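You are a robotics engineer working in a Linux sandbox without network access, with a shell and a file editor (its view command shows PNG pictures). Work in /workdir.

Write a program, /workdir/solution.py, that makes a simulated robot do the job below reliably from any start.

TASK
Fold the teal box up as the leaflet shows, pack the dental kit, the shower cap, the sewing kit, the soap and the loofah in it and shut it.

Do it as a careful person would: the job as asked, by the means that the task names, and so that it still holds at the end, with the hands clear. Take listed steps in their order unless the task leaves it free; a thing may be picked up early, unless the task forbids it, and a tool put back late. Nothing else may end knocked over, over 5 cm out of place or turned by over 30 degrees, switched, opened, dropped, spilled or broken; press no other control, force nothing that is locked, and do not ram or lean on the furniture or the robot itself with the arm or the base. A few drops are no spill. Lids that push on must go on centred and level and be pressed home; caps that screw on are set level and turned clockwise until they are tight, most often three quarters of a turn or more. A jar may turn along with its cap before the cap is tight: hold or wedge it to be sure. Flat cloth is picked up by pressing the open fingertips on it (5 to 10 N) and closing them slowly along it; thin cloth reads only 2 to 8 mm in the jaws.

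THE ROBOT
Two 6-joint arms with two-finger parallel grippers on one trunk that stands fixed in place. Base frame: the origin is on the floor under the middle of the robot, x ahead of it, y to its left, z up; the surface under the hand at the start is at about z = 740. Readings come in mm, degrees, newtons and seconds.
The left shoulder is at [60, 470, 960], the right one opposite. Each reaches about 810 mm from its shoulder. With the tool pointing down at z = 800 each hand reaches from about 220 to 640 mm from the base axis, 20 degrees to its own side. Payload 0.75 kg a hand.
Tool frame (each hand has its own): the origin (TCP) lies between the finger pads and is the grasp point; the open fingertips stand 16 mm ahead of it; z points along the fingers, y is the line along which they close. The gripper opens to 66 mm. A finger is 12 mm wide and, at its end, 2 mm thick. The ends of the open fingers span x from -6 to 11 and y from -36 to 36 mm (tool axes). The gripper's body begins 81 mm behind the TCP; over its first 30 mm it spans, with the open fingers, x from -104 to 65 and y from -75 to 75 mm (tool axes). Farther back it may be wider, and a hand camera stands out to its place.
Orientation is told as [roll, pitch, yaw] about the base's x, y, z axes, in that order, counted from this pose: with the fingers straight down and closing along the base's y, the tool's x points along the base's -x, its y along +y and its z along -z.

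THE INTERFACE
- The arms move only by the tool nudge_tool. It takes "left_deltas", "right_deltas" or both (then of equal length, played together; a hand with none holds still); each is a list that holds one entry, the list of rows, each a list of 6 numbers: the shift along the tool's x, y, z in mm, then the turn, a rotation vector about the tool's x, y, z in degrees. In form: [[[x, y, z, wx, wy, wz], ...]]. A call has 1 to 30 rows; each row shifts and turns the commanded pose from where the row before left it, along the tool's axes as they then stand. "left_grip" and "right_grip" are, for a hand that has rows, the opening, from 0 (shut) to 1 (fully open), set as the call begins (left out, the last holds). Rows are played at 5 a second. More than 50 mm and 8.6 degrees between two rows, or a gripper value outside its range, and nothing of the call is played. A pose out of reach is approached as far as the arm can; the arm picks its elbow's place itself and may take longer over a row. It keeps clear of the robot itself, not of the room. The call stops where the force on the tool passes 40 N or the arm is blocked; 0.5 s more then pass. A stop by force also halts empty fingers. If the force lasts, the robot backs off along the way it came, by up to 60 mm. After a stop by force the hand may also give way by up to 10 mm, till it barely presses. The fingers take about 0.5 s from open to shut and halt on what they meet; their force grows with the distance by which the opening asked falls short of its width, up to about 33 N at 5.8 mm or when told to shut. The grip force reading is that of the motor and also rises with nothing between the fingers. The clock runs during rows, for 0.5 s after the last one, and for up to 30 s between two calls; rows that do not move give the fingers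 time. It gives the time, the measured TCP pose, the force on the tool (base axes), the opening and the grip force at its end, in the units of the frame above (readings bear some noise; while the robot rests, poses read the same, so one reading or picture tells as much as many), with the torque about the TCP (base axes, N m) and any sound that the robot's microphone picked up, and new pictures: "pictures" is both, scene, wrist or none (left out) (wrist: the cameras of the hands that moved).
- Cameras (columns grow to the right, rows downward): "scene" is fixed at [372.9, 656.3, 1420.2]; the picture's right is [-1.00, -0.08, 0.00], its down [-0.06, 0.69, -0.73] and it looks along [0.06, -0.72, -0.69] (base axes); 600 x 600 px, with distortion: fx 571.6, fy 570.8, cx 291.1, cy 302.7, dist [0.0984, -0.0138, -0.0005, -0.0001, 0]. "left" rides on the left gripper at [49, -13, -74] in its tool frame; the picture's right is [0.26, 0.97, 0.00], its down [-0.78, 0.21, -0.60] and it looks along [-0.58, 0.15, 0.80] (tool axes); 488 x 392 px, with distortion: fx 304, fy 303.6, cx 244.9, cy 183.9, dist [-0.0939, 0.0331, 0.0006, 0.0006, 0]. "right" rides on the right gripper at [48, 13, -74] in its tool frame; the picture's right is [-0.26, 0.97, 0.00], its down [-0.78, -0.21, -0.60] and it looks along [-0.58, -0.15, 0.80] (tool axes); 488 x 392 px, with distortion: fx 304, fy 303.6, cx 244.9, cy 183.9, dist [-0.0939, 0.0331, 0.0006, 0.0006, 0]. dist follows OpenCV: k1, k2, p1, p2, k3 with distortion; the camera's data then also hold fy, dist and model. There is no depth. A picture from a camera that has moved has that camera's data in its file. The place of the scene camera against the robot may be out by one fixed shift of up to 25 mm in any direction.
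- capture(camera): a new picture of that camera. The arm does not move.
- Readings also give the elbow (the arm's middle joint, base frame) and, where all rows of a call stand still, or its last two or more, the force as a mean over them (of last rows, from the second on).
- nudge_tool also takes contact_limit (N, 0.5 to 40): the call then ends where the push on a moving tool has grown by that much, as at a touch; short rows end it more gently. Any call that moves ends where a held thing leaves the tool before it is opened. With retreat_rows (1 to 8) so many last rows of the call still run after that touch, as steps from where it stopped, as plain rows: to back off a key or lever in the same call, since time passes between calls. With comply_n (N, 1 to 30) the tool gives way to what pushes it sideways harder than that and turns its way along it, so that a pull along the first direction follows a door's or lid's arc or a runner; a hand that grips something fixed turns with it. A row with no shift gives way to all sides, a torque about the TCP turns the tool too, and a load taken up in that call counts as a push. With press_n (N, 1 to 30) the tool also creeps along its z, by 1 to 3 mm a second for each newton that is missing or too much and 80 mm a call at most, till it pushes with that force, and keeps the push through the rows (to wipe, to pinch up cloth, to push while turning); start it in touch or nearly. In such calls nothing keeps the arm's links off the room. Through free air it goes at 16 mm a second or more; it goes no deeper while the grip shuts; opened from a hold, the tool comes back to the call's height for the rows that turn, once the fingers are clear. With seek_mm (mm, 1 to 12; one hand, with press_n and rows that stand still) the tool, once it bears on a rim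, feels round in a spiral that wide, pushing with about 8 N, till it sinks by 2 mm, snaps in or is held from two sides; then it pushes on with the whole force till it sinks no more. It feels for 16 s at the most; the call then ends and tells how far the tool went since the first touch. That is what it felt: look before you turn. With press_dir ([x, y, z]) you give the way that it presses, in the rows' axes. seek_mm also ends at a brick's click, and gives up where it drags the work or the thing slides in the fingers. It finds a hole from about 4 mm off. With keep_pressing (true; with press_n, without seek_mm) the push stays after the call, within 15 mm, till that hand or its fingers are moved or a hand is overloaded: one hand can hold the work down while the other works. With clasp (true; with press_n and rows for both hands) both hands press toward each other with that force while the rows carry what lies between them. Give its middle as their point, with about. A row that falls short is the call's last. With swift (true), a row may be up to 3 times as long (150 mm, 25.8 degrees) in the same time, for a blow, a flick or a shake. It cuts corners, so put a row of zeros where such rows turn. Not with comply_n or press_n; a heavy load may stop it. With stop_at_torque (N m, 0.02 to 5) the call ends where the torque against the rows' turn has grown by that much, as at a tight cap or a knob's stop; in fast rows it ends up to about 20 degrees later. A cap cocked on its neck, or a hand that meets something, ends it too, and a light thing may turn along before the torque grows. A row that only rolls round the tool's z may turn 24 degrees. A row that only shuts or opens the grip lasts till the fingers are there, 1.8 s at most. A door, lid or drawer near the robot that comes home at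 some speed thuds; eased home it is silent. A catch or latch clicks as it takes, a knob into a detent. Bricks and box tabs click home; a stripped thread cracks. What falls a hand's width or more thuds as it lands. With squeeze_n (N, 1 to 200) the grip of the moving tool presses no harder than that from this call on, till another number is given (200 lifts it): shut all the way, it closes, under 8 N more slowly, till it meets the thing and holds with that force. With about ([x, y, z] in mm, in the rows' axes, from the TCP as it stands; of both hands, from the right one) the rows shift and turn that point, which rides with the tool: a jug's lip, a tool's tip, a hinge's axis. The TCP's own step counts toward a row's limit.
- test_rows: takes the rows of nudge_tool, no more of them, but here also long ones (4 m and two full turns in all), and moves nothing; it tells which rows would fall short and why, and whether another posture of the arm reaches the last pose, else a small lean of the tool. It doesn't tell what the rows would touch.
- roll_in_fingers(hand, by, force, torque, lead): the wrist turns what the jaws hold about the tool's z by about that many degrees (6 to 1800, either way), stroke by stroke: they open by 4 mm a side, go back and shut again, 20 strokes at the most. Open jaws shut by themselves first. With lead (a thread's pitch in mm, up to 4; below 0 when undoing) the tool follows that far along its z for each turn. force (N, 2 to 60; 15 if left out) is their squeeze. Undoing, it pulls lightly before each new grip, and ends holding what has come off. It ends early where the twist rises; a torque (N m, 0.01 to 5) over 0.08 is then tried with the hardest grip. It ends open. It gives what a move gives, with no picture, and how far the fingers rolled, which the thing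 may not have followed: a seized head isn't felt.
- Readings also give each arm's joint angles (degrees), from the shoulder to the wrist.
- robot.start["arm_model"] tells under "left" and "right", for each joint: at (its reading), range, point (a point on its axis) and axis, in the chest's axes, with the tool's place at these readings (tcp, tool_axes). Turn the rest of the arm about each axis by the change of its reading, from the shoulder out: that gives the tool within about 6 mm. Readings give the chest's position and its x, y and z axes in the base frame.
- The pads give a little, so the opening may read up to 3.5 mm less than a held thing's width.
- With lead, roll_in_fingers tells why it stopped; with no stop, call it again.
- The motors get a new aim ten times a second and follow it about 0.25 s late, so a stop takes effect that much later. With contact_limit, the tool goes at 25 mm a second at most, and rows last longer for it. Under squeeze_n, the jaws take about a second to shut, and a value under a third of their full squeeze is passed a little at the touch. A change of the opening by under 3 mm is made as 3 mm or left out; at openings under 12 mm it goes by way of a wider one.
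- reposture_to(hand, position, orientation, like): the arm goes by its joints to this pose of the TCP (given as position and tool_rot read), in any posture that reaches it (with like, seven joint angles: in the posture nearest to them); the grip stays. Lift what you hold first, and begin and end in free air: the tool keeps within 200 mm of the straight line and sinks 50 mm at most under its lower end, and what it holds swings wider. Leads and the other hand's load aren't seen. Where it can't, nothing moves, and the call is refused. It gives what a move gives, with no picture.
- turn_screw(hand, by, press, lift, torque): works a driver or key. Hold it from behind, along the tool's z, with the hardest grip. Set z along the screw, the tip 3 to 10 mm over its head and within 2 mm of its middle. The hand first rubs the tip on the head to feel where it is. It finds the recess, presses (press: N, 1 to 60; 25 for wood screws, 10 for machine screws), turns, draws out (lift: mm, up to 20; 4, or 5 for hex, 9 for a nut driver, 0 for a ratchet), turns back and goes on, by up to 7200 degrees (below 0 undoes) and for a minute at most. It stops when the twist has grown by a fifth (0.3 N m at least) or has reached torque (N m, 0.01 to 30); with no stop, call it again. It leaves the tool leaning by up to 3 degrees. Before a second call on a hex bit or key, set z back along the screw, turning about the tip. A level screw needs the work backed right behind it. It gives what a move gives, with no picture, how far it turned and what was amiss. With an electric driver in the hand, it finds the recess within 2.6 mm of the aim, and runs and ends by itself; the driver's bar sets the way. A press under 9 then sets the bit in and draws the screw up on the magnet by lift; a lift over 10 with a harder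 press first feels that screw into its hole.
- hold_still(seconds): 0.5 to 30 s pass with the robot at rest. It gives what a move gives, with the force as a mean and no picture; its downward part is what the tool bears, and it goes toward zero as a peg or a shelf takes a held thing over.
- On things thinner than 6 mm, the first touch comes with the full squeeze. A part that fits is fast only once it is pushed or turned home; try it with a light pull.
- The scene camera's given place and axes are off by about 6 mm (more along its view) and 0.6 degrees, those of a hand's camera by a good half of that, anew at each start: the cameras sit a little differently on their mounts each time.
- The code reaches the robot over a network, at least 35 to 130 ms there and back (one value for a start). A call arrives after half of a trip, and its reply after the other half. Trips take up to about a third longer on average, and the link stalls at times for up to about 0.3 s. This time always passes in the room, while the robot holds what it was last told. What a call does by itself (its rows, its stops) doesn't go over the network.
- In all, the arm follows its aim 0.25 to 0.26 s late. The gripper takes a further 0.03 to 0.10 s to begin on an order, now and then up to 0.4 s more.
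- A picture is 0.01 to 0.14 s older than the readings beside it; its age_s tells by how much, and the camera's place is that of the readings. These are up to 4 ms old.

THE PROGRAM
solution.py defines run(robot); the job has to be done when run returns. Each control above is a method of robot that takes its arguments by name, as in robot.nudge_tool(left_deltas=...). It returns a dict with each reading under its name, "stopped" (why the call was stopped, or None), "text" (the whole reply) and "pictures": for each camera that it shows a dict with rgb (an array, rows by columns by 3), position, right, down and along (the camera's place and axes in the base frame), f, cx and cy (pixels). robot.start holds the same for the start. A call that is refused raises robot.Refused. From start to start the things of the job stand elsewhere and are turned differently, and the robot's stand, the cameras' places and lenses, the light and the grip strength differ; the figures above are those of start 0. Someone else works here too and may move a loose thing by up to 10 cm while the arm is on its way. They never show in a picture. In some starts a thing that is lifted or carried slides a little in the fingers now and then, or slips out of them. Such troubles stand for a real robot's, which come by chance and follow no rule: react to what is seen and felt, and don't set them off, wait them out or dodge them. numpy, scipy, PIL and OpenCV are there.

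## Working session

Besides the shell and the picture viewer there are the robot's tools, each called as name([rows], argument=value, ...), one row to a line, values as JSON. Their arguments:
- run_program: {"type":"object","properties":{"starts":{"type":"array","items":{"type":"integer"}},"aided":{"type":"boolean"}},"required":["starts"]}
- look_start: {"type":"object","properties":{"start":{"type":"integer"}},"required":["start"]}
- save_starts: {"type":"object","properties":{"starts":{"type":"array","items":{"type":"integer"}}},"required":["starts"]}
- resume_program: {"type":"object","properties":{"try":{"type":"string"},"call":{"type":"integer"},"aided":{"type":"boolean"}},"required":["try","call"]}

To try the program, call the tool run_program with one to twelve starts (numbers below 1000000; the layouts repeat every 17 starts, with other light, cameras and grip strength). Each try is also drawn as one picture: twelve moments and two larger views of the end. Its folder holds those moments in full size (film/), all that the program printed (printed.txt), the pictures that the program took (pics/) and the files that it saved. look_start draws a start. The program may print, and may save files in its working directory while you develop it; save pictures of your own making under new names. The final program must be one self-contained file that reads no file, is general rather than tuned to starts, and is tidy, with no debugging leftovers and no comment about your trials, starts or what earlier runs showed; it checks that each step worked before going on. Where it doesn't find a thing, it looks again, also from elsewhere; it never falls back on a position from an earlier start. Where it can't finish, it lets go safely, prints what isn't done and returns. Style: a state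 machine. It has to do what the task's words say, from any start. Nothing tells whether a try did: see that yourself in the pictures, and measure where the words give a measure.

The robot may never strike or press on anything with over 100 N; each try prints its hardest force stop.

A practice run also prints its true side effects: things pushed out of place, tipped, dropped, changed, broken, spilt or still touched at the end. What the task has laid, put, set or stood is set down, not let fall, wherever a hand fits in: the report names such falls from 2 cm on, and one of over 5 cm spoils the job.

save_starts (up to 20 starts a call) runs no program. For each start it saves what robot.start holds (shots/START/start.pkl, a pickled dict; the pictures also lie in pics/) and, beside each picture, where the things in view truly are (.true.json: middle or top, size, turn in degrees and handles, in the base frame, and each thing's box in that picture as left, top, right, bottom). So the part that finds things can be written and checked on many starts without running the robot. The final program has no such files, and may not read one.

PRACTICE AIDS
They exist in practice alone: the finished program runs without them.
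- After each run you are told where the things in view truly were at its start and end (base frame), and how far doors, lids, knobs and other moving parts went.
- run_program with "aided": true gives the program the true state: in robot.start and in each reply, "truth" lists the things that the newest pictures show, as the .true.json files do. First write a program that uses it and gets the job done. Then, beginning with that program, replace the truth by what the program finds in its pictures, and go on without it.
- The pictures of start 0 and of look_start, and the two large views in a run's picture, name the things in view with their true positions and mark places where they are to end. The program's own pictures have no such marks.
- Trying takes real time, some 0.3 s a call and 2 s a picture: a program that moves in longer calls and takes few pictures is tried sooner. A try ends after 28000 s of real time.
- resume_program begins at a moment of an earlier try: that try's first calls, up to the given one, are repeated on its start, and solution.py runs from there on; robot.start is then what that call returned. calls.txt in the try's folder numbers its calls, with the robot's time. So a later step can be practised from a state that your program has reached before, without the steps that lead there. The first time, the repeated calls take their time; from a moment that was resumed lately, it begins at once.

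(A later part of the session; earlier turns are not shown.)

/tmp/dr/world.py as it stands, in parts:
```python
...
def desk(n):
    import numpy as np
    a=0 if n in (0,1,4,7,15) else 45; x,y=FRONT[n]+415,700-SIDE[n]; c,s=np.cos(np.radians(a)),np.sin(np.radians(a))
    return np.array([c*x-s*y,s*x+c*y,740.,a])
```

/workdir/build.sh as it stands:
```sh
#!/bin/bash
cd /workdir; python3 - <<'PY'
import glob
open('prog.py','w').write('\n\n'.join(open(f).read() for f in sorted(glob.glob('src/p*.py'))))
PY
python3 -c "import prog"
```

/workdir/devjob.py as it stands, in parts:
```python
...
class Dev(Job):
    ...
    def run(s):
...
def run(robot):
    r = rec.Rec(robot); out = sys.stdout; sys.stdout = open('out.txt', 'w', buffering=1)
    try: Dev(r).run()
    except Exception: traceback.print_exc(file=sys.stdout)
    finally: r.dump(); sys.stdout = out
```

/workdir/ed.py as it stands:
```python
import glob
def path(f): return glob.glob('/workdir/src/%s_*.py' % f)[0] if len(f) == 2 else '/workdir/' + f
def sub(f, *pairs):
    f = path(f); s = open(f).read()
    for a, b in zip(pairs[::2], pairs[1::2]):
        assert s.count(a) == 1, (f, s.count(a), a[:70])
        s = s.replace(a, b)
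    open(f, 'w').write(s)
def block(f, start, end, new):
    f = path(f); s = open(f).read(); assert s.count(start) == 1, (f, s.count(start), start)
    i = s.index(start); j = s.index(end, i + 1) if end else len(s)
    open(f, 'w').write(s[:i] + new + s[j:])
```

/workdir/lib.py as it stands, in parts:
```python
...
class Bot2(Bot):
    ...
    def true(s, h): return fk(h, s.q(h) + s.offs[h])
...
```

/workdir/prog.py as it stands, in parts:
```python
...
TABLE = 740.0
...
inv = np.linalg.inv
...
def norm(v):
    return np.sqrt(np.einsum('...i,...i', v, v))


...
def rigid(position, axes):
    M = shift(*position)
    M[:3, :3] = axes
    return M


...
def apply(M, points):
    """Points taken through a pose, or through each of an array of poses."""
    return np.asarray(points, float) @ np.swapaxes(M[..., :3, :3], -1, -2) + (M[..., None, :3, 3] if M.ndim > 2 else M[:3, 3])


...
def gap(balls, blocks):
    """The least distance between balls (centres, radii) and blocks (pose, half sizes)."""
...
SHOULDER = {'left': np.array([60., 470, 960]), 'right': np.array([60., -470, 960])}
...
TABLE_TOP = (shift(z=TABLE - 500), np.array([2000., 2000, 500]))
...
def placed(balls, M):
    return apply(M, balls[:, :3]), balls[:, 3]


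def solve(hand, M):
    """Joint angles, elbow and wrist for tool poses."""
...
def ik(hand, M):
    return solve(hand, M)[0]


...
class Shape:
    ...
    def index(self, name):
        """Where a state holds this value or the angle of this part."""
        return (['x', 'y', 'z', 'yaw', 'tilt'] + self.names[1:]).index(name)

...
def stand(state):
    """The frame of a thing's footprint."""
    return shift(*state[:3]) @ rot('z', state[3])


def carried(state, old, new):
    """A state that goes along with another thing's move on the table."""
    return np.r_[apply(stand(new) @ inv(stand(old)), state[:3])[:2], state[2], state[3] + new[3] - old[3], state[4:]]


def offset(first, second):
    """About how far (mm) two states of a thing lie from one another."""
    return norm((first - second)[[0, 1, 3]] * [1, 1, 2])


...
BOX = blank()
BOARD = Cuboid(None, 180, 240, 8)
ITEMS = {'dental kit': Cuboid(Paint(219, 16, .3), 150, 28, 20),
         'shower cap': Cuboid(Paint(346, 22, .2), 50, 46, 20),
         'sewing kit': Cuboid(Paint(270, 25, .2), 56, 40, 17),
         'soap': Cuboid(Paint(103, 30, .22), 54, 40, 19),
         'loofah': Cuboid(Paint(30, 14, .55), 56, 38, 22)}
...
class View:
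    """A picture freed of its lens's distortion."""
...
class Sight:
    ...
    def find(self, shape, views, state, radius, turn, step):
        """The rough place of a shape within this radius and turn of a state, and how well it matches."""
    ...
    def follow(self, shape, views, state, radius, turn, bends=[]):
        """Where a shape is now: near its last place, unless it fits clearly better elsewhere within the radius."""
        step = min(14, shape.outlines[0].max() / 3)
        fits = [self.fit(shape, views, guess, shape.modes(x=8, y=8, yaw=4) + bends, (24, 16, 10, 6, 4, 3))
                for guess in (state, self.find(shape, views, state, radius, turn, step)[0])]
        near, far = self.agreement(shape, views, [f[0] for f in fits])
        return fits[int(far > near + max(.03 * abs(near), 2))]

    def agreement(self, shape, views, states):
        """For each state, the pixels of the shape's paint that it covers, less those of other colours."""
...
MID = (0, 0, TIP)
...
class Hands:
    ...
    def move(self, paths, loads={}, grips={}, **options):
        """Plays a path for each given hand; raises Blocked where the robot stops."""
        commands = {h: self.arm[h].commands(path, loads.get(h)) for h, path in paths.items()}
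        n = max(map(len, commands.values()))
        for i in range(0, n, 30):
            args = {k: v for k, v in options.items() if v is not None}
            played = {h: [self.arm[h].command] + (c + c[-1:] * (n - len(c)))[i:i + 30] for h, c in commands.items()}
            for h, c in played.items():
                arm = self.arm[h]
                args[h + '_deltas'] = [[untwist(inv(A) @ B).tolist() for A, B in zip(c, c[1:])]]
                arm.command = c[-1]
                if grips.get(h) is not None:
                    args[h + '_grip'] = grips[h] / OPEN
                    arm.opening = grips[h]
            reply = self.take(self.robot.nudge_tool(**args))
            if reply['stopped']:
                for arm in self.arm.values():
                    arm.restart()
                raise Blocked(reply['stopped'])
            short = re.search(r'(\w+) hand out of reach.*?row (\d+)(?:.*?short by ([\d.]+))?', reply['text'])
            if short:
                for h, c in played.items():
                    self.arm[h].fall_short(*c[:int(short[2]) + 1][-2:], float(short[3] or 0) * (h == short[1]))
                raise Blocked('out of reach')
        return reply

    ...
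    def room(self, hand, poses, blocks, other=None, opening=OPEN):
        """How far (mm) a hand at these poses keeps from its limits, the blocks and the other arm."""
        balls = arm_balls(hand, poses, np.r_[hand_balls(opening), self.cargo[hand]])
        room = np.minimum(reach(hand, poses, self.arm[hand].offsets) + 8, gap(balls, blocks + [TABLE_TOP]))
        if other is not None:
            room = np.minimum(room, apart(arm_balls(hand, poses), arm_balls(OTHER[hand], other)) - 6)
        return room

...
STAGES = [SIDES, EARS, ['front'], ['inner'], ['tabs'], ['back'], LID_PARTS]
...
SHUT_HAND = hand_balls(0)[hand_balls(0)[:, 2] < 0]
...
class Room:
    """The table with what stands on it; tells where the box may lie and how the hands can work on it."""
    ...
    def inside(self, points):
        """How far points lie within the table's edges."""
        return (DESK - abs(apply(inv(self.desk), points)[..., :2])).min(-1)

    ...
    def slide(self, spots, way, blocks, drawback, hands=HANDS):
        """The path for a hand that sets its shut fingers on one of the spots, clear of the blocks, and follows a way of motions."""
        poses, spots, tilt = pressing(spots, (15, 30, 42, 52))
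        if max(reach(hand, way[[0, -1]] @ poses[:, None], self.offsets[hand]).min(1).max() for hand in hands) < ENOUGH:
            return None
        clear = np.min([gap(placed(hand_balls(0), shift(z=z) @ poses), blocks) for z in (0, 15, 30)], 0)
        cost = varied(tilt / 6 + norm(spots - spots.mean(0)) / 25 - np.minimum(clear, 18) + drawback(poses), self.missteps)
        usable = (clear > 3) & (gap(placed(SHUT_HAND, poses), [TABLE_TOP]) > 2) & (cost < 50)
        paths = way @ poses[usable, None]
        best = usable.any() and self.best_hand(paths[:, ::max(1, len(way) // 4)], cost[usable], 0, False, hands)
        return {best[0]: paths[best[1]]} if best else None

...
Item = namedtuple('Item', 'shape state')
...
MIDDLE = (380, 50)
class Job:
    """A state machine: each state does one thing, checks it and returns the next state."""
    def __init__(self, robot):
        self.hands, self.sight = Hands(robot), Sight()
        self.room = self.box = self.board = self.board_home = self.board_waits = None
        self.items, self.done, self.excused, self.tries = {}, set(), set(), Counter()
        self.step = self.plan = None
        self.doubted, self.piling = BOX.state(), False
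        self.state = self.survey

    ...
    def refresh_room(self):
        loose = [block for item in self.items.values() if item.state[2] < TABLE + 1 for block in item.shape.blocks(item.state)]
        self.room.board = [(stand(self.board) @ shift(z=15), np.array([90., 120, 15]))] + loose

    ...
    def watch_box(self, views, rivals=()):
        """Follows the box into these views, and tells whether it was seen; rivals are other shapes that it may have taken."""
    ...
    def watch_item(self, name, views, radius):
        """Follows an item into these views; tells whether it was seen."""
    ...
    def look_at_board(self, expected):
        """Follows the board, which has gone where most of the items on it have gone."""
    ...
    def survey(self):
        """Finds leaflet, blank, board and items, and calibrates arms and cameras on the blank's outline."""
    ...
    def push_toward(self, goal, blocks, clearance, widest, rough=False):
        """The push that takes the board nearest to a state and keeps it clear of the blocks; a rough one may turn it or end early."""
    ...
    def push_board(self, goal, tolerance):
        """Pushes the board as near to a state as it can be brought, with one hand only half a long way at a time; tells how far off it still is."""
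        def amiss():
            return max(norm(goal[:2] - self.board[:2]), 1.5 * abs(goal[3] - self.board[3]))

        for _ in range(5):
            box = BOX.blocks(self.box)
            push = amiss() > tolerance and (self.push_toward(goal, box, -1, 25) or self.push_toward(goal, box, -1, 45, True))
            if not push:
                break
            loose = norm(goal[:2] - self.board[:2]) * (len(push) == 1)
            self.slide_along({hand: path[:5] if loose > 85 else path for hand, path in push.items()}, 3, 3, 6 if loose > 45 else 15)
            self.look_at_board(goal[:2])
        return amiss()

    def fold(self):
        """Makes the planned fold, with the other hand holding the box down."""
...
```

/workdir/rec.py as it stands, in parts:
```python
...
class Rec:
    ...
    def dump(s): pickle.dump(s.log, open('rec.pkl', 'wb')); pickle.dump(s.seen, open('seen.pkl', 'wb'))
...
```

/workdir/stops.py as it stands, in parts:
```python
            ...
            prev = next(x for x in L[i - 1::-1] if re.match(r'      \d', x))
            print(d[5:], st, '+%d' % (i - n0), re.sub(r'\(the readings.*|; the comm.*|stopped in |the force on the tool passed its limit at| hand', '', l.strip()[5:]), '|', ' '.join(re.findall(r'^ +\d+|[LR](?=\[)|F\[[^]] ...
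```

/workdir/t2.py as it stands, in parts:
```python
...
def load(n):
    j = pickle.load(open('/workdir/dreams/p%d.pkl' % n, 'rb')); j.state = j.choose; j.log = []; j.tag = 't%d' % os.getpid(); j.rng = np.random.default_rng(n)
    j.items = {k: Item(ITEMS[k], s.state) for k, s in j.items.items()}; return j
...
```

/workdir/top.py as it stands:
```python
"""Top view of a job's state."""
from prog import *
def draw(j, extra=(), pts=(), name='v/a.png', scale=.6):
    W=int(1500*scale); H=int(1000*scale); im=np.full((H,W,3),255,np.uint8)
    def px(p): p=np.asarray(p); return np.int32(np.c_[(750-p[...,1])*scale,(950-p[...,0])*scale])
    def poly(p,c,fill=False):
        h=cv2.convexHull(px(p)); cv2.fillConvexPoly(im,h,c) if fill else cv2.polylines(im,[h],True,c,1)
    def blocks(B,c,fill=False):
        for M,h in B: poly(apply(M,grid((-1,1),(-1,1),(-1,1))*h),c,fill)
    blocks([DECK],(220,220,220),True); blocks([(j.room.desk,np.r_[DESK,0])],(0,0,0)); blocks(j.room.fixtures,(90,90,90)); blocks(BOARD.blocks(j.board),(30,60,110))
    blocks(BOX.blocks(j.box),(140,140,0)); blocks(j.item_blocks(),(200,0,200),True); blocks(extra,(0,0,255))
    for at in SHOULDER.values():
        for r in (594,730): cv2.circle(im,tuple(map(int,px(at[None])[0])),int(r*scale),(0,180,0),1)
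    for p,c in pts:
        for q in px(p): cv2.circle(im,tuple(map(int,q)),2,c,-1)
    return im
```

View /workdir/v/a.png

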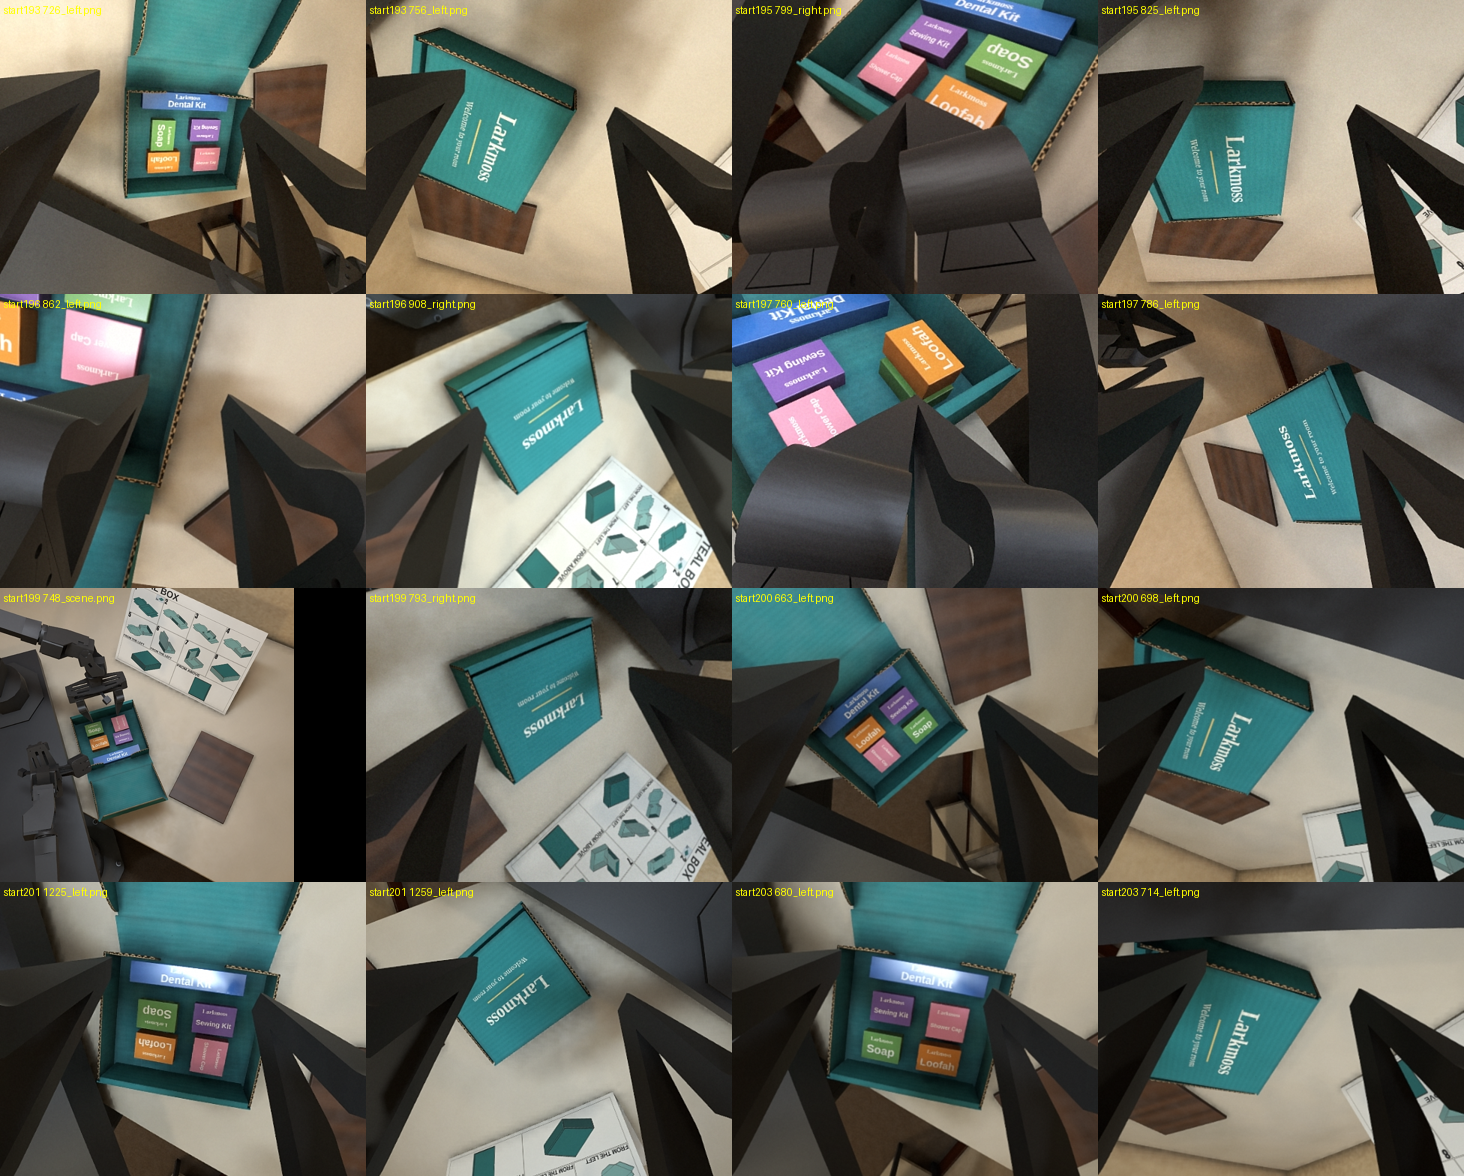

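```bash
cd /workdir && cat stops.py; grep -v -E '(nudge_tool|reposture_to|capture)$' runs/110_start201/calls.txt | cut -c1-110 | sed 's/nudge_tool//; s/the force on the tool passed its limit at/F/' | head -70
```

```text
import sys, glob, re
for d in sorted(sum((glob.glob('runs/%s*' % a) for a in sys.argv[1:]), [])):
    L = open(d + '/out.txt').read().split('\n'); st = ''; n0 = 0
    for i, l in enumerate(L):
        if l.startswith('== '): st = ' '.join(l.split()[4:7]); n0 = i
        if 'STOP' in l:
            prev = next(x for x in L[i - 1::-1] if re.match(r'      \d', x))
            print(d[5:], st, '+%d' % (i - n0), re.sub(r'\(the readings.*|; the comm.*|stopped in |the force on the tool passed its limit at| hand', '', l.strip()[5:]), '|', ' '.join(re.findall(r'^ +\d+|[LR](?=\[)|F\[[^]]*\]', prev)).strip())
```

View /workdir/runs/110_start201/film.png

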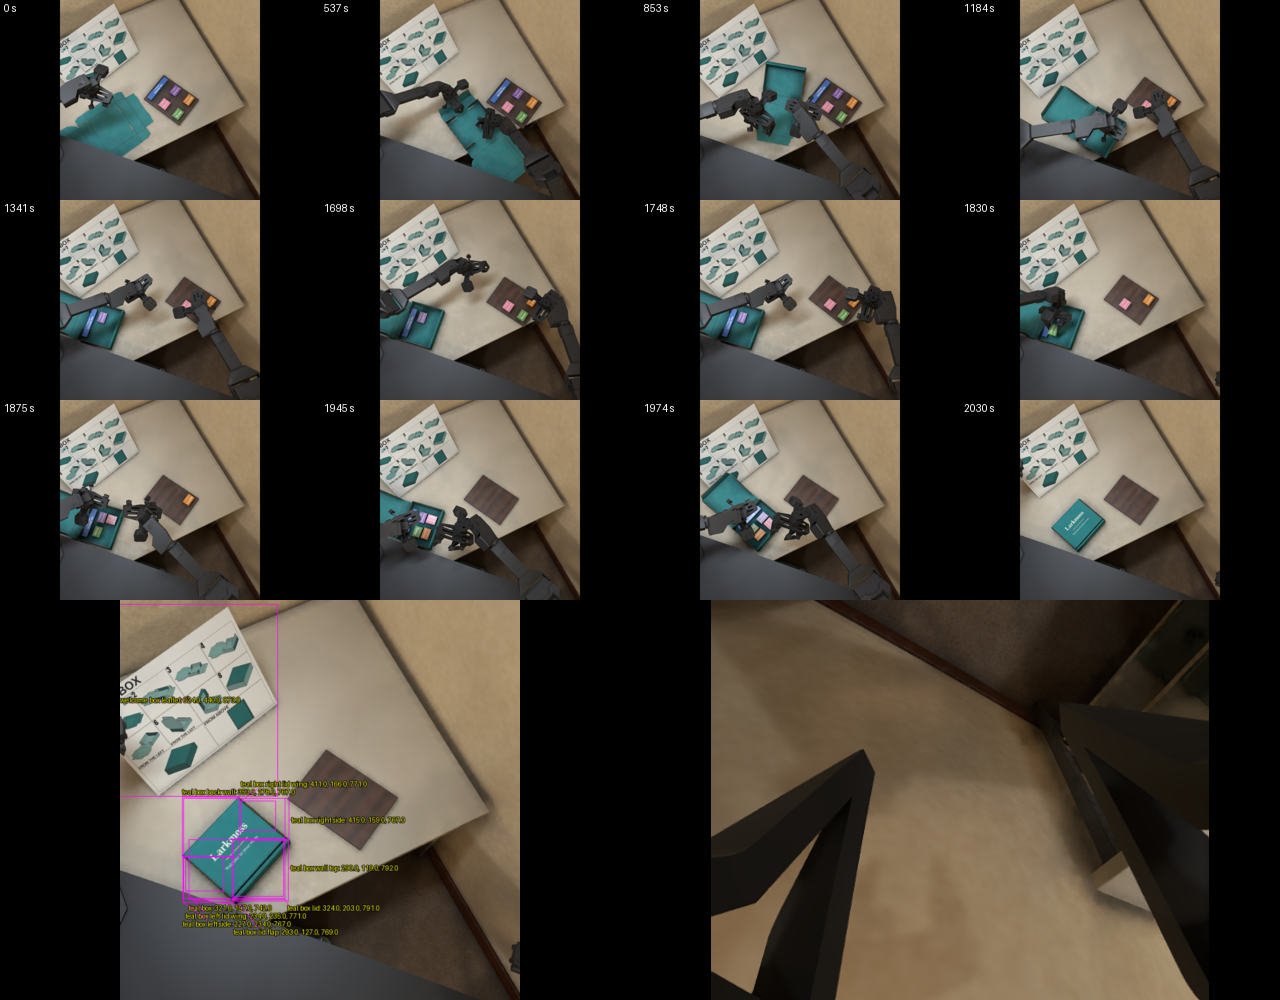

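```bash
cd /workdir && cat > rb.py <<'E'
"""rebuild the surveyed job of a clean run from its pictures"""
from devjob import *
import glob
class R: pass
class Run:
    def __init__(s, run):
        s.P = '/workdir/runs/%s/pics/' % run; n = int(run.split('start')[1])
        r = R(); r.start = pickle.load(open('/workdir/shots/%d/start.pkl' % (n if os.path.exists('/workdir/shots/%d' % n) else n % 17), 'rb')); s.j = j = Job(r)
        s.names = sorted((f.split('/')[-1][:-4] for f in glob.glob(s.P + '*.png')), key=lambda f: int(f.split('_')[0]))
        j.hands.views = [s.view(f) for f in s.names[:3]]
        hand = [f for f in s.names[3:] if 'scene' not in f]; tours = iter(zip(hand[::2], hand[1::2]))
        j.tour = lambda *a, **k: [s.view(f) for f in next(tours)]
        j.hands.capture = lambda *a: [s.view(next(f for f in s.names[3:] if 'scene' in f))]
        j.survey(); del j.tour, j.hands.capture
        s.calls = [l.split() for l in open(s.P + '../calls.txt')]; caps = [c for c in s.calls if c[3] == 'capture']
        s.when = {f: (int(c[0]), float(c[1])) for f, c in zip(s.names[3:], caps)}
    def view(s, f):
        d = json.load(open(s.P + f + '.json')); d['rgb'] = cv2.imread(s.P + f + '.png')[..., ::-1]; c = f.split('_')[1]
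        if c == 'scene': return View(c, d)
        a = R(); a.reported = rigid(d['position'], np.column_stack([d[k] for k in ('right', 'down', 'along')])) @ inv(s.j.hands.mount[c]); a.q = ik(c, a.reported)
        return View(c, d, a)
E
cat > t1.py <<'E'
from rb import *
r = Run('110_start201'); j = r.j; print(j.board, j.sight.errors)
for i, f in enumerate(r.names):
    if 'scene' in f and i > 3 and 1130 < r.when[f][1] < 1830:
        v = [r.view(f)]; st = j.sight.follow(BOARD, v, np.array([550, -70, 740, -19, 0.]), 100, 30)
        print(f, r.when[f], st[0][[0, 1, 3]].round(), st[2])
E
OMP_NUM_THREADS=1 python3 t1.py
```

```text
[549.7 -13.  740.  -18.6   0. ] {'left': array([ 0. ,  0.4,  0.3,  0.1, -0. ,  0.1,  0.4, -0.2,  0.4, -0.6, -1.2,  2.4]), 'right': array([-0.9, -1.8, -3.3, -0.1,  0.1,  0.2, -0.5, -0.3, -0.1,  1.1,  0.3,  1.7]), 'scene': array([ 0.9,  2. , -7.8, -0.1, -0.1,  0.2])}
654_scene (625, 1139.2) [ 576. -128.  -19.] 37
684_scene (655, 1183.9) [ 577. -128.  -19.] 39
713_scene (684, 1228.3) [ 578. -131.  -19.] 38
742_scene (713, 1272.2) [ 579. -130.  -19.] 36
745_scene (716, 1280.5) [ 579. -130.  -19.] 40
754_scene (725, 1294.3) [ 579. -130.  -19.] 41
758_scene (729, 1296.5) [ 579. -130.  -19.] 40
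762_scene (733, 1299.9) [ 576. -134.  -19.] 20
766_scene (737, 1302.4) [ 578. -131.  -19.] 16
793_scene (764, 1341.1) [ 578. -128.  -18.] 35
821_scene (792, 1381.7) [ 579. -129.  -18.] 37
848_scene (819, 1421.1) [ 579. -130.  -18.] 35
875_scene (846, 1460.2) [ 581. -132.  -19.] 41
903_scene (874, 1502.4) [ 578. -129.  -17.] 38
907_scene (878, 1509.5) [ 578. -130.  -17.] 24
935_scene (906, 1551.6) [ 578. -129.  -17.] 12
961_scene (932, 1587.5) [ 578. -132.  -17.] 14
988_scene (959, 1623.9) [ 581. -130.  -16.] 14
1015_scene (986, 1660.3) [ 581. -132.  -16.] 14
1042_scene (1013, 1697.5) [ 582. -131.  -16.] 14
1046_scene (1017, 1701.9) [ 581. -134.  -16.] 44
1050_scene (1021, 1705.6) [ 575. -158.  -16.] 9
1054_scene (1025, 1708.2) [ 576. -153.  -16.] 10
1082_scene (1053, 1748.5) [ 591. -143.  -21.] 24
1097_scene (1068, 1767.0) [569. -86. -15.] 9
1117_scene (1088, 1797.0) [551. -14. -17.] 35
1121_scene (1092, 1800.9) [552. -14. -17.] 24
1125_scene (1096, 1804.2) [552. -14. -17.] 26
1129_scene (1100, 1810.9) [552. -14. -17.] 33
1138_scene (1109, 1829.6) [552. -14. -17.] 26
```

```bash
cd /workdir; sed -n '596,655p' runs/110_start201/calls.txt | awk '{printf "%s:%.1f%s ", $1, $2-p, substr($4,1,1); p=$2}'; echo; sed -n '1026,1088p' runs/110_start201/calls.txt | awk '{printf "%s:%.1f%s ", $1, $2-p, substr($4,1,1); p=$2}'; echo; grep -n -A6 '^def varied' src/*.py; cat > t1.py <<'E'
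from rb import *
import top
r = Run('110_start201'); j = r.j
def V(n): i = r.names.index('%d_scene' % n); return [r.view(f) for f in r.names[i - 2:i + 1]]
print([(f, r.when[f][0]) for f in r.names if 'scene' in f and f in r.when and 540 < r.when[f][0] < 630])
form = np.array([0, 0, 740.0, 0, 0.0, 90.0, 90.0, 90.0, 24.0, -0.0, 50.0, 90.0, 90.0, 90.0, 100.0, 90.0, 90.0, 90.0, 98.0]); j.done = set(sum(STAGES, [])) | {'sewing kit', 'dental kit'}
v = V(654); found = [j.sight.find(BOX, v, np.r_[MIDDLE, TABLE, yaw, form[4:]], 350, 30, 18)[0] for yaw in range(0, 360, 60)]
j.box = found[np.argmax(j.sight.agreement(BOX, v, found))]; j.watch_box(v); print(j.box[:5])
j.board = j.sight.follow(BOARD, v, np.array([578, -130, 740, -19, 0.]), 30, 10)[0]
j.items = {k: Item(i.shape, carried(i.state, j.board_home, j.board) if k not in j.done else np.r_[j.box[:2], 743, j.box[3], 0]) for k, i in j.items.items()}
for k in j.items: print(k, j.watch_item(k, v, 100), j.items[k].state)
j.refresh_room(); j.board_waits = set()
d = {k: getattr(j, k) for k in ('sight', 'room', 'box', 'board', 'board_home', 'done', 'board_waits')}; d['items'] = {k: i.state for k, i in j.items.items()}; d['mount'] = j.hands.mount
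pickle.dump(d, open('/workdir/j201.pkl', 'wb'))
for m in range(5):
    j.room.missteps = m
    p = j.push_toward(j.board_home, BOX.blocks(j.box), -1, 25)
    print(m, *[(h, apply(inv(stand(j.board)) @ P[0], MID).round(), ik(h, P[0]).round(), round(norm(solve(h, P[0])[2] - SHOULDER[h])), P[0][:3, 2].round(2)) for h, P in p.items()], sep='\n  ')
E
OMP_NUM_THREADS=1 python3 t1.py
```

```text
596:1095.4c 597:5.0n 598:2.2n 599:1.4n 600:1.7n 601:1.2n 602:1.2n 603:1.7n 604:1.2n 605:2.8n 606:1.2n 607:1.1n 608:2.7n 609:1.2n 610:1.3n 611:2.7n 612:1.2n 613:1.3n 614:1.4n 615:1.0n 616:1.4n 617:1.1n 618:1.4n 619:2.3n 620:0.8r 621:2.1n 622:0.8r 623:0.1c 624:0.2c 625:0.1c 626:4.7n 627:0.8r 628:2.8n 629:1.2n 630:1.6n 631:1.2n 632:1.3n 633:1.6n 634:1.2n 635:2.7n 636:1.2n 637:1.3n 638:2.6n 639:1.3n 640:1.3n 641:2.6n 642:1.2n 643:1.4n 644:1.4n 645:1.0n 646:1.4n 647:1.0n 648:1.5n 649:2.3n 650:0.9r 651:2.0n 652:0.8r 653:0.1c 654:0.2c 655:0.1c 
1026:1712.2n 1027:0.8r 1028:1.3n 1029:1.6n 1030:1.2n 1031:1.3n 1032:1.6n 1033:1.3n 1034:2.8n 1035:1.2n 1036:1.5n 1037:2.6n 1038:1.2n 1039:1.5n 1040:2.6n 1041:1.3n 1042:1.4n 1043:1.4n 1044:1.1n 1045:1.4n 1046:1.0n 1047:1.5n 1048:2.7n 1049:0.8r 1050:0.8r 1051:0.1c 1052:0.2c 1053:0.1c 1054:3.2n 1055:1.3n 1056:1.6n 1057:1.2n 1058:1.4n 1059:2.1n 1060:1.2n 1061:1.4n 1062:1.1n 1063:1.4n 1064:1.5n 1065:0.8r 1066:0.1c 1067:0.1c 1068:0.1c 1069:4.0n 1070:1.2n 1071:1.7n 1072:1.2n 1073:1.2n 1074:1.7n 1075:1.2n 1076:2.6n 1077:1.1n 1078:3.7n 1079:1.7n 1080:1.5n 1081:1.0n 1082:1.4n 1083:1.1n 1084:1.4n 1085:1.9n 1086:0.2c 1087:0.1c 1088:0.1c 
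src/p6_plan.py:16:def varied(costs, failures):
src/p6_plan.py-17-    """Costs shaken up after failures, so that another choice is made."""
src/p6_plan.py-18-    return costs + np.random.default_rng(failures).uniform(0, 6 * min(failures, 2), costs.shape)
src/p6_plan.py-19-
src/p6_plan.py-20-
src/p6_plan.py-21-def poses_of(stroke):
src/p6_plan.py-22-    return stroke.frame @ np.array([M for m in stroke.moves for M in m.poses]) @ rot('z', stroke.flip)
[('572_scene', 543), ('583_scene', 554), ('591_scene', 562), ('595_scene', 566), ('625_scene', 596), ('654_scene', 625)]
[326.8  75.1 740.  -10.7   0. ]
dental kit True [335.7 142.1 743.  -10.9   0. ]
shower cap True [532.7 -99.8 748.  -18.9   0. ]
sewing kit True [368.2  83.7 743.  -10.4   0. ]
soap True [ 502.5 -184.7  748.   -18.9    0. ]
loofah True [ 603.  -211.3  748.   -42.2    0. ]
0
  ('left', array([-65., 138.,   3.]), array([-51.,  65.,  50.,  47.,  46., -79.]), 571, array([ 0.7, -0. , -0.7]))
  ('right', array([ -65., -138.,    0.]), array([ 30.,  41.,  89.,   0.,  50., -60.]), 472, array([ 0.,  0., -1.]))
1
  ('left', array([-65., 138.,   3.]), array([-51.,  65.,  50.,  47.,  46., -79.]), 571, array([ 0.7, -0. , -0.7]))
  ('right', array([ -65., -138.,    0.]), array([  30.,   41.,   89.,    0.,   50., -150.]), 472, array([ 0.,  0., -1.]))
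2
  ('left', array([-65., 138.,   3.]), array([-51.,  65.,  50.,  47.,  46.,  11.]), 571, array([ 0.7, -0. , -0.7]))
  ('right', array([ -65., -138.,    0.]), array([ 30.,  41.,  89.,   0.,  50., 120.]), 472, array([ 0.,  0., -1.]))
3
  ('left', array([-65., 138.,   3.]), array([-51.,  65.,  50.,  47.,  46., -79.]), 571, array([ 0.7, -0. , -0.7]))
  ('right', array([ -65., -138.,    0.]), array([30., 41., 89.,  0., 50., 30.]), 472, array([ 0.,  0., -1.]))
4
  ('left', array([-65., 138.,   3.]), array([-51.,  65.,  50.,  47.,  46., -79.]), 571, array([ 0.7, -0. , -0.7]))
  ('right', array([ -65., -138.,    0.]), array([ 30.,  41.,  89.,   0.,  50., 120.]), 472, array([ 0.,  0., -1.]))
```

```bash
cd /workdir && cat > j201.py <<'E'
from rb import *
from world import desk
import top
def load():
    j = Job.__new__(Job); j.__dict__.update(pickle.load(open('/workdir/j201.pkl', 'rb'))); j.items = {n: Item(ITEMS[n], st) for n, st in j.items.items()}; j.tries = Counter(); return j
if __name__ == '__main__':
    j = load(); true = Room(desk(14), np.array([624, 440, 740, -29.]), {})
    p = j.push_toward(j.board_home, BOX.blocks(j.box), -1, 25) or j.push_toward(j.board_home, BOX.blocks(j.box), -1, 45, True)
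    for h, P in p.items():
        tips = apply(P, [MID])[:, 0]; print(h, tips[0], j.room.inside(tips), true.inside(tips))
    cv2.imwrite('v/a.png', top.draw(j, pts=[(apply(P, [MID])[:, 0], (0, 0, 255)) for P in p.values()], scale=.8)[150:700, 300:1000])
E
python3 j201.py; grep -n "desk" world.py
```

```text
left [558.5  25.7 743.3] [236.2 243.3 250.5 257.6 264.8 272.  279.1 286.3 293.4] [243.1 250.7 258.4 266.  273.6 281.3 288.9 296.5 304.1]
right [ 469.2 -235.4  740. ] [-6.9  0.3  7.6 14.8 22.1 29.3 36.6 43.8 51.1] [-4.7  3.  10.7 18.4 26.2 33.9 41.6 49.3 57. ]
8:def desk(n):
```

View /workdir/v/a.png

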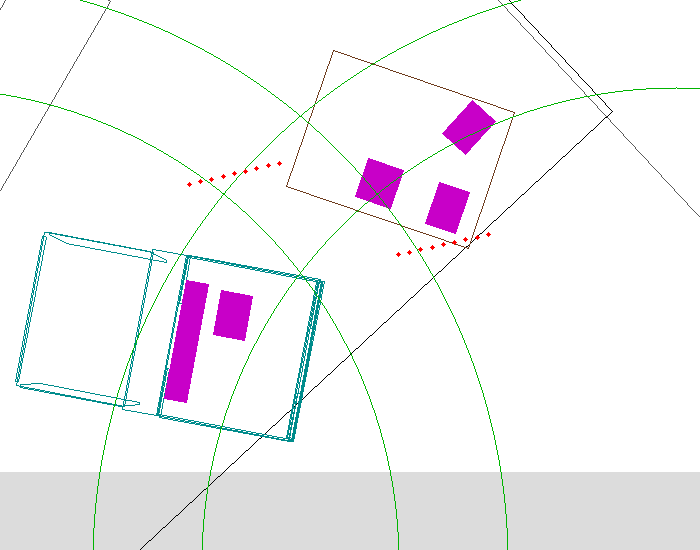

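```bash
cd /workdir && python3 - <<'E'
from ed import *
sub('p6', """        usable = (clear > 3) & (gap(placed(SHUT_HAND, poses), [TABLE_TOP]) > 2) & (cost < 50)
""", """        footed = self.inside(apply(way, spots)).min(0) > 10
        usable = footed & (clear > 3) & (gap(placed(SHUT_HAND, poses), [TABLE_TOP]) > 2) & (cost < 50)
""", "on one of the spots, clear of the blocks, and follows a way of motions.", "on one of the spots, clear of the blocks, and follows a way of motions over the table.")
sub('p8', """            loose = norm(goal[:2] - self.board[:2]) * (len(push) == 1)
""", """            before, loose = self.board, norm(goal[:2] - self.board[:2]) * (len(push) == 1)
""", """            self.look_at_board(goal[:2])
        return amiss()""", """            self.look_at_board(goal[:2])
            if offset(self.board, before) < 8:
                self.room.missteps += 1
        return amiss()""")
E
./build.sh; python3 j201.py; export OMP_NUM_THREADS=1 OPENBLAS_NUM_THREADS=1; mkdir -p dreams_old; cp dreams/*.pkl dreams_old/
(python3 dream.py 14 13 10 8 6 2 31 30 > s1.log 2>&1 &) ; (python3 dream.py 16 9 11 12 5 3 33 26 > s2.log 2>&1 &) ; sleep 540; cat s1.log s2.log | sed -E 's/ [a-z]{1,3}:[LR][0-9]+//g; s/ [lr]>//g; s/ ->\[[^]]*\]//g' | cut -c1-420
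```

```text
right [ 596.7 -276.9  741.3] [ 58.3  67.5  76.6  85.8  95.  104.1 113.3 122.4 131.6] [ 56.1  65.8  75.4  85.1  94.7 104.3 114.  123.6 133.2]
14 board[ 51 -108] CLASP:l52 CLASP:r0 @[ 43 -105  3] left9 =>[323 82 347] board[-43 105] CLASP:l42 CLASP:r0 @[-1 -1 1] left2 de:l24 se:r48 sh:r24 lo:r24 so:r0 | DONE sim 809 calls 441 pics 188 cpu 226 low 9
13 board[ -4 -120] CLASP:l42 CLASP:r0 @[  2 -120  3] left6 =>[335 13 -18] se:r36 board[ -2 120] CLASP:l42 CLASP:r0 @[-4 -1 1] left4 de:l36~ de:l12 lo:r24 sh:l24 so:r12 | DONE sim 838 calls 456 pics 200 cpu 239 low 13
16 drag:l0 =>[330 81 318] de:l38~ de:l24 se:r24 sh:r36 so:r12 lo:r12 | DONE sim 790 calls 433 pics 185 cpu 233 low 18
9 board[ 60 -104] push:l30 @[ 30 -47  2] push:r42 @[ 61 -103  2] left3 =>[402 157 26] board[-61 103] push:r30 @[ 40 -57 -1] CLASP:l30 CLASP:r30 @[-4 5 1] left6 de:l38 se:l48 lo:l36 sh:l12 so:l12~ so:l12 | DONE sim 917 calls 483 pics 211 cpu 250 low 14
```

```bash
cd /workdir; sleep 575
```

```text
(no output)
```

```bash
cd /workdir && sleep 400; tail -qn +3 s1.log s2.log | sed -E 's/ [a-z]{1,3}:[LR][0-9]+//g; s/ [lr]>//g; s/ ->\[[^]]*\]//g' | cut -c1-420
```

```text
10 =>[324 107 -17] lo:r36 sh:r12 se:r48~ se:r12 so:r12~ so:r24 =>[ 310 123 -178] de:r36~ de:r24 | DONE sim 858 calls 466 pics 211 cpu 238 low 20
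8 board[ 64 -102] push:r30 @[ 33 -45  3] push:r30 @[ 73 -105  7] left10 =>[330 91  8] board[-73 105] push:r30 @[ 42 -45  1] push:r30 @[-2 9 -2] left9 de:l48~ de:l12 se:r24 sh:r24 lo:r12 so:l24 | DONE sim 876 calls 475 pics 206 cpu 246 low 12
6 board[ 74 -95] push:r30 @[ 31 -52 -4] push:r15 @[ 80 -104  -6] left11 =>[276 121 -89] board[-80 104] push:r30 @[ 40 -57 -4] push:r15 @[-8 -7 2] left10 de:r24 se:r24 so:r36 sh:r12 =>[340 168 -52] lo:l12~ lo:l12 | DONE sim 871 calls 472 pics 206 cpu 246 low 11
2 board[ 56 -58] push:r15 @[ 55 -52  2] left5 =>[318 24 -19] board[-55 52] push:r30 @[ 6 -0 -0] left6 de:l36~ de:l24 se:r24 sh:r12 so:r0 lo:r0 | DONE sim 825 calls 452 pics 205 cpu 238 low 18
11 =>[307 30  4] de:r24 sh:r24 so:r24 se:r0 lo:r0 | DONE sim 788 calls 411 pics 170 cpu 188 low 17
12 drag:l0 board[ 34 -115] CLASP:l52 CLASP:r15 @[ 33 -115  -2] left3 =>[433 253 30] board[-33 115] push:r42 @[ 12 -57  0] CLASP:l15 CLASP:r42 @[-1 1 1] left1 de:l24 so:l48 sh:l48 se:l12~ se:l12 lo:l24~ lo:l12 | DONE sim 895 calls 484 pics 208 cpu 275 low 14
5 board[ 60 -104] push:r30 @[ 23 -47 -2] push:r15 @[ 68 -107  0] left8 =>[311 47 293] board[-68 107] push:r15 @[ 43 -55 -3] push:r30 @[-8 5 -1] left10 de:r24 lo:r0 sh:r24 se:r0 =>[346 97 318] so:l24 | DONE sim 842 calls 462 pics 204 cpu 257 low 14
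3 board[ 61 -103] push:r15 @[ 26 -60 -4] push:r0 @[ 73 -96  2] left13 =>[313 18  5] board[-73 96] push:r15 @[ 39 -58  6] push:r15 @[4 3 4] left6 de:r24 sh:r24 so:r24 se:r0 lo:r0 | DONE sim 847 calls 458 pics 199 cpu 198 low 15
```

```bash
cd /workdir && pkill -f 'python3 dream.py'; cp prog.py solution.py && cp prog.py cand111.py && rm -rf src_111 && cp -r src src_111; python3 -c "print([(s, s%17) for s in (218,217,216,213,212,210,209,207)])"; ls runs | grep -E 'start(218|217|216|213|212|210|209|207)$'
```

```text
[(218, 14), (217, 13), (216, 12), (213, 9), (212, 8), (210, 6), (209, 5), (207, 3)]
```

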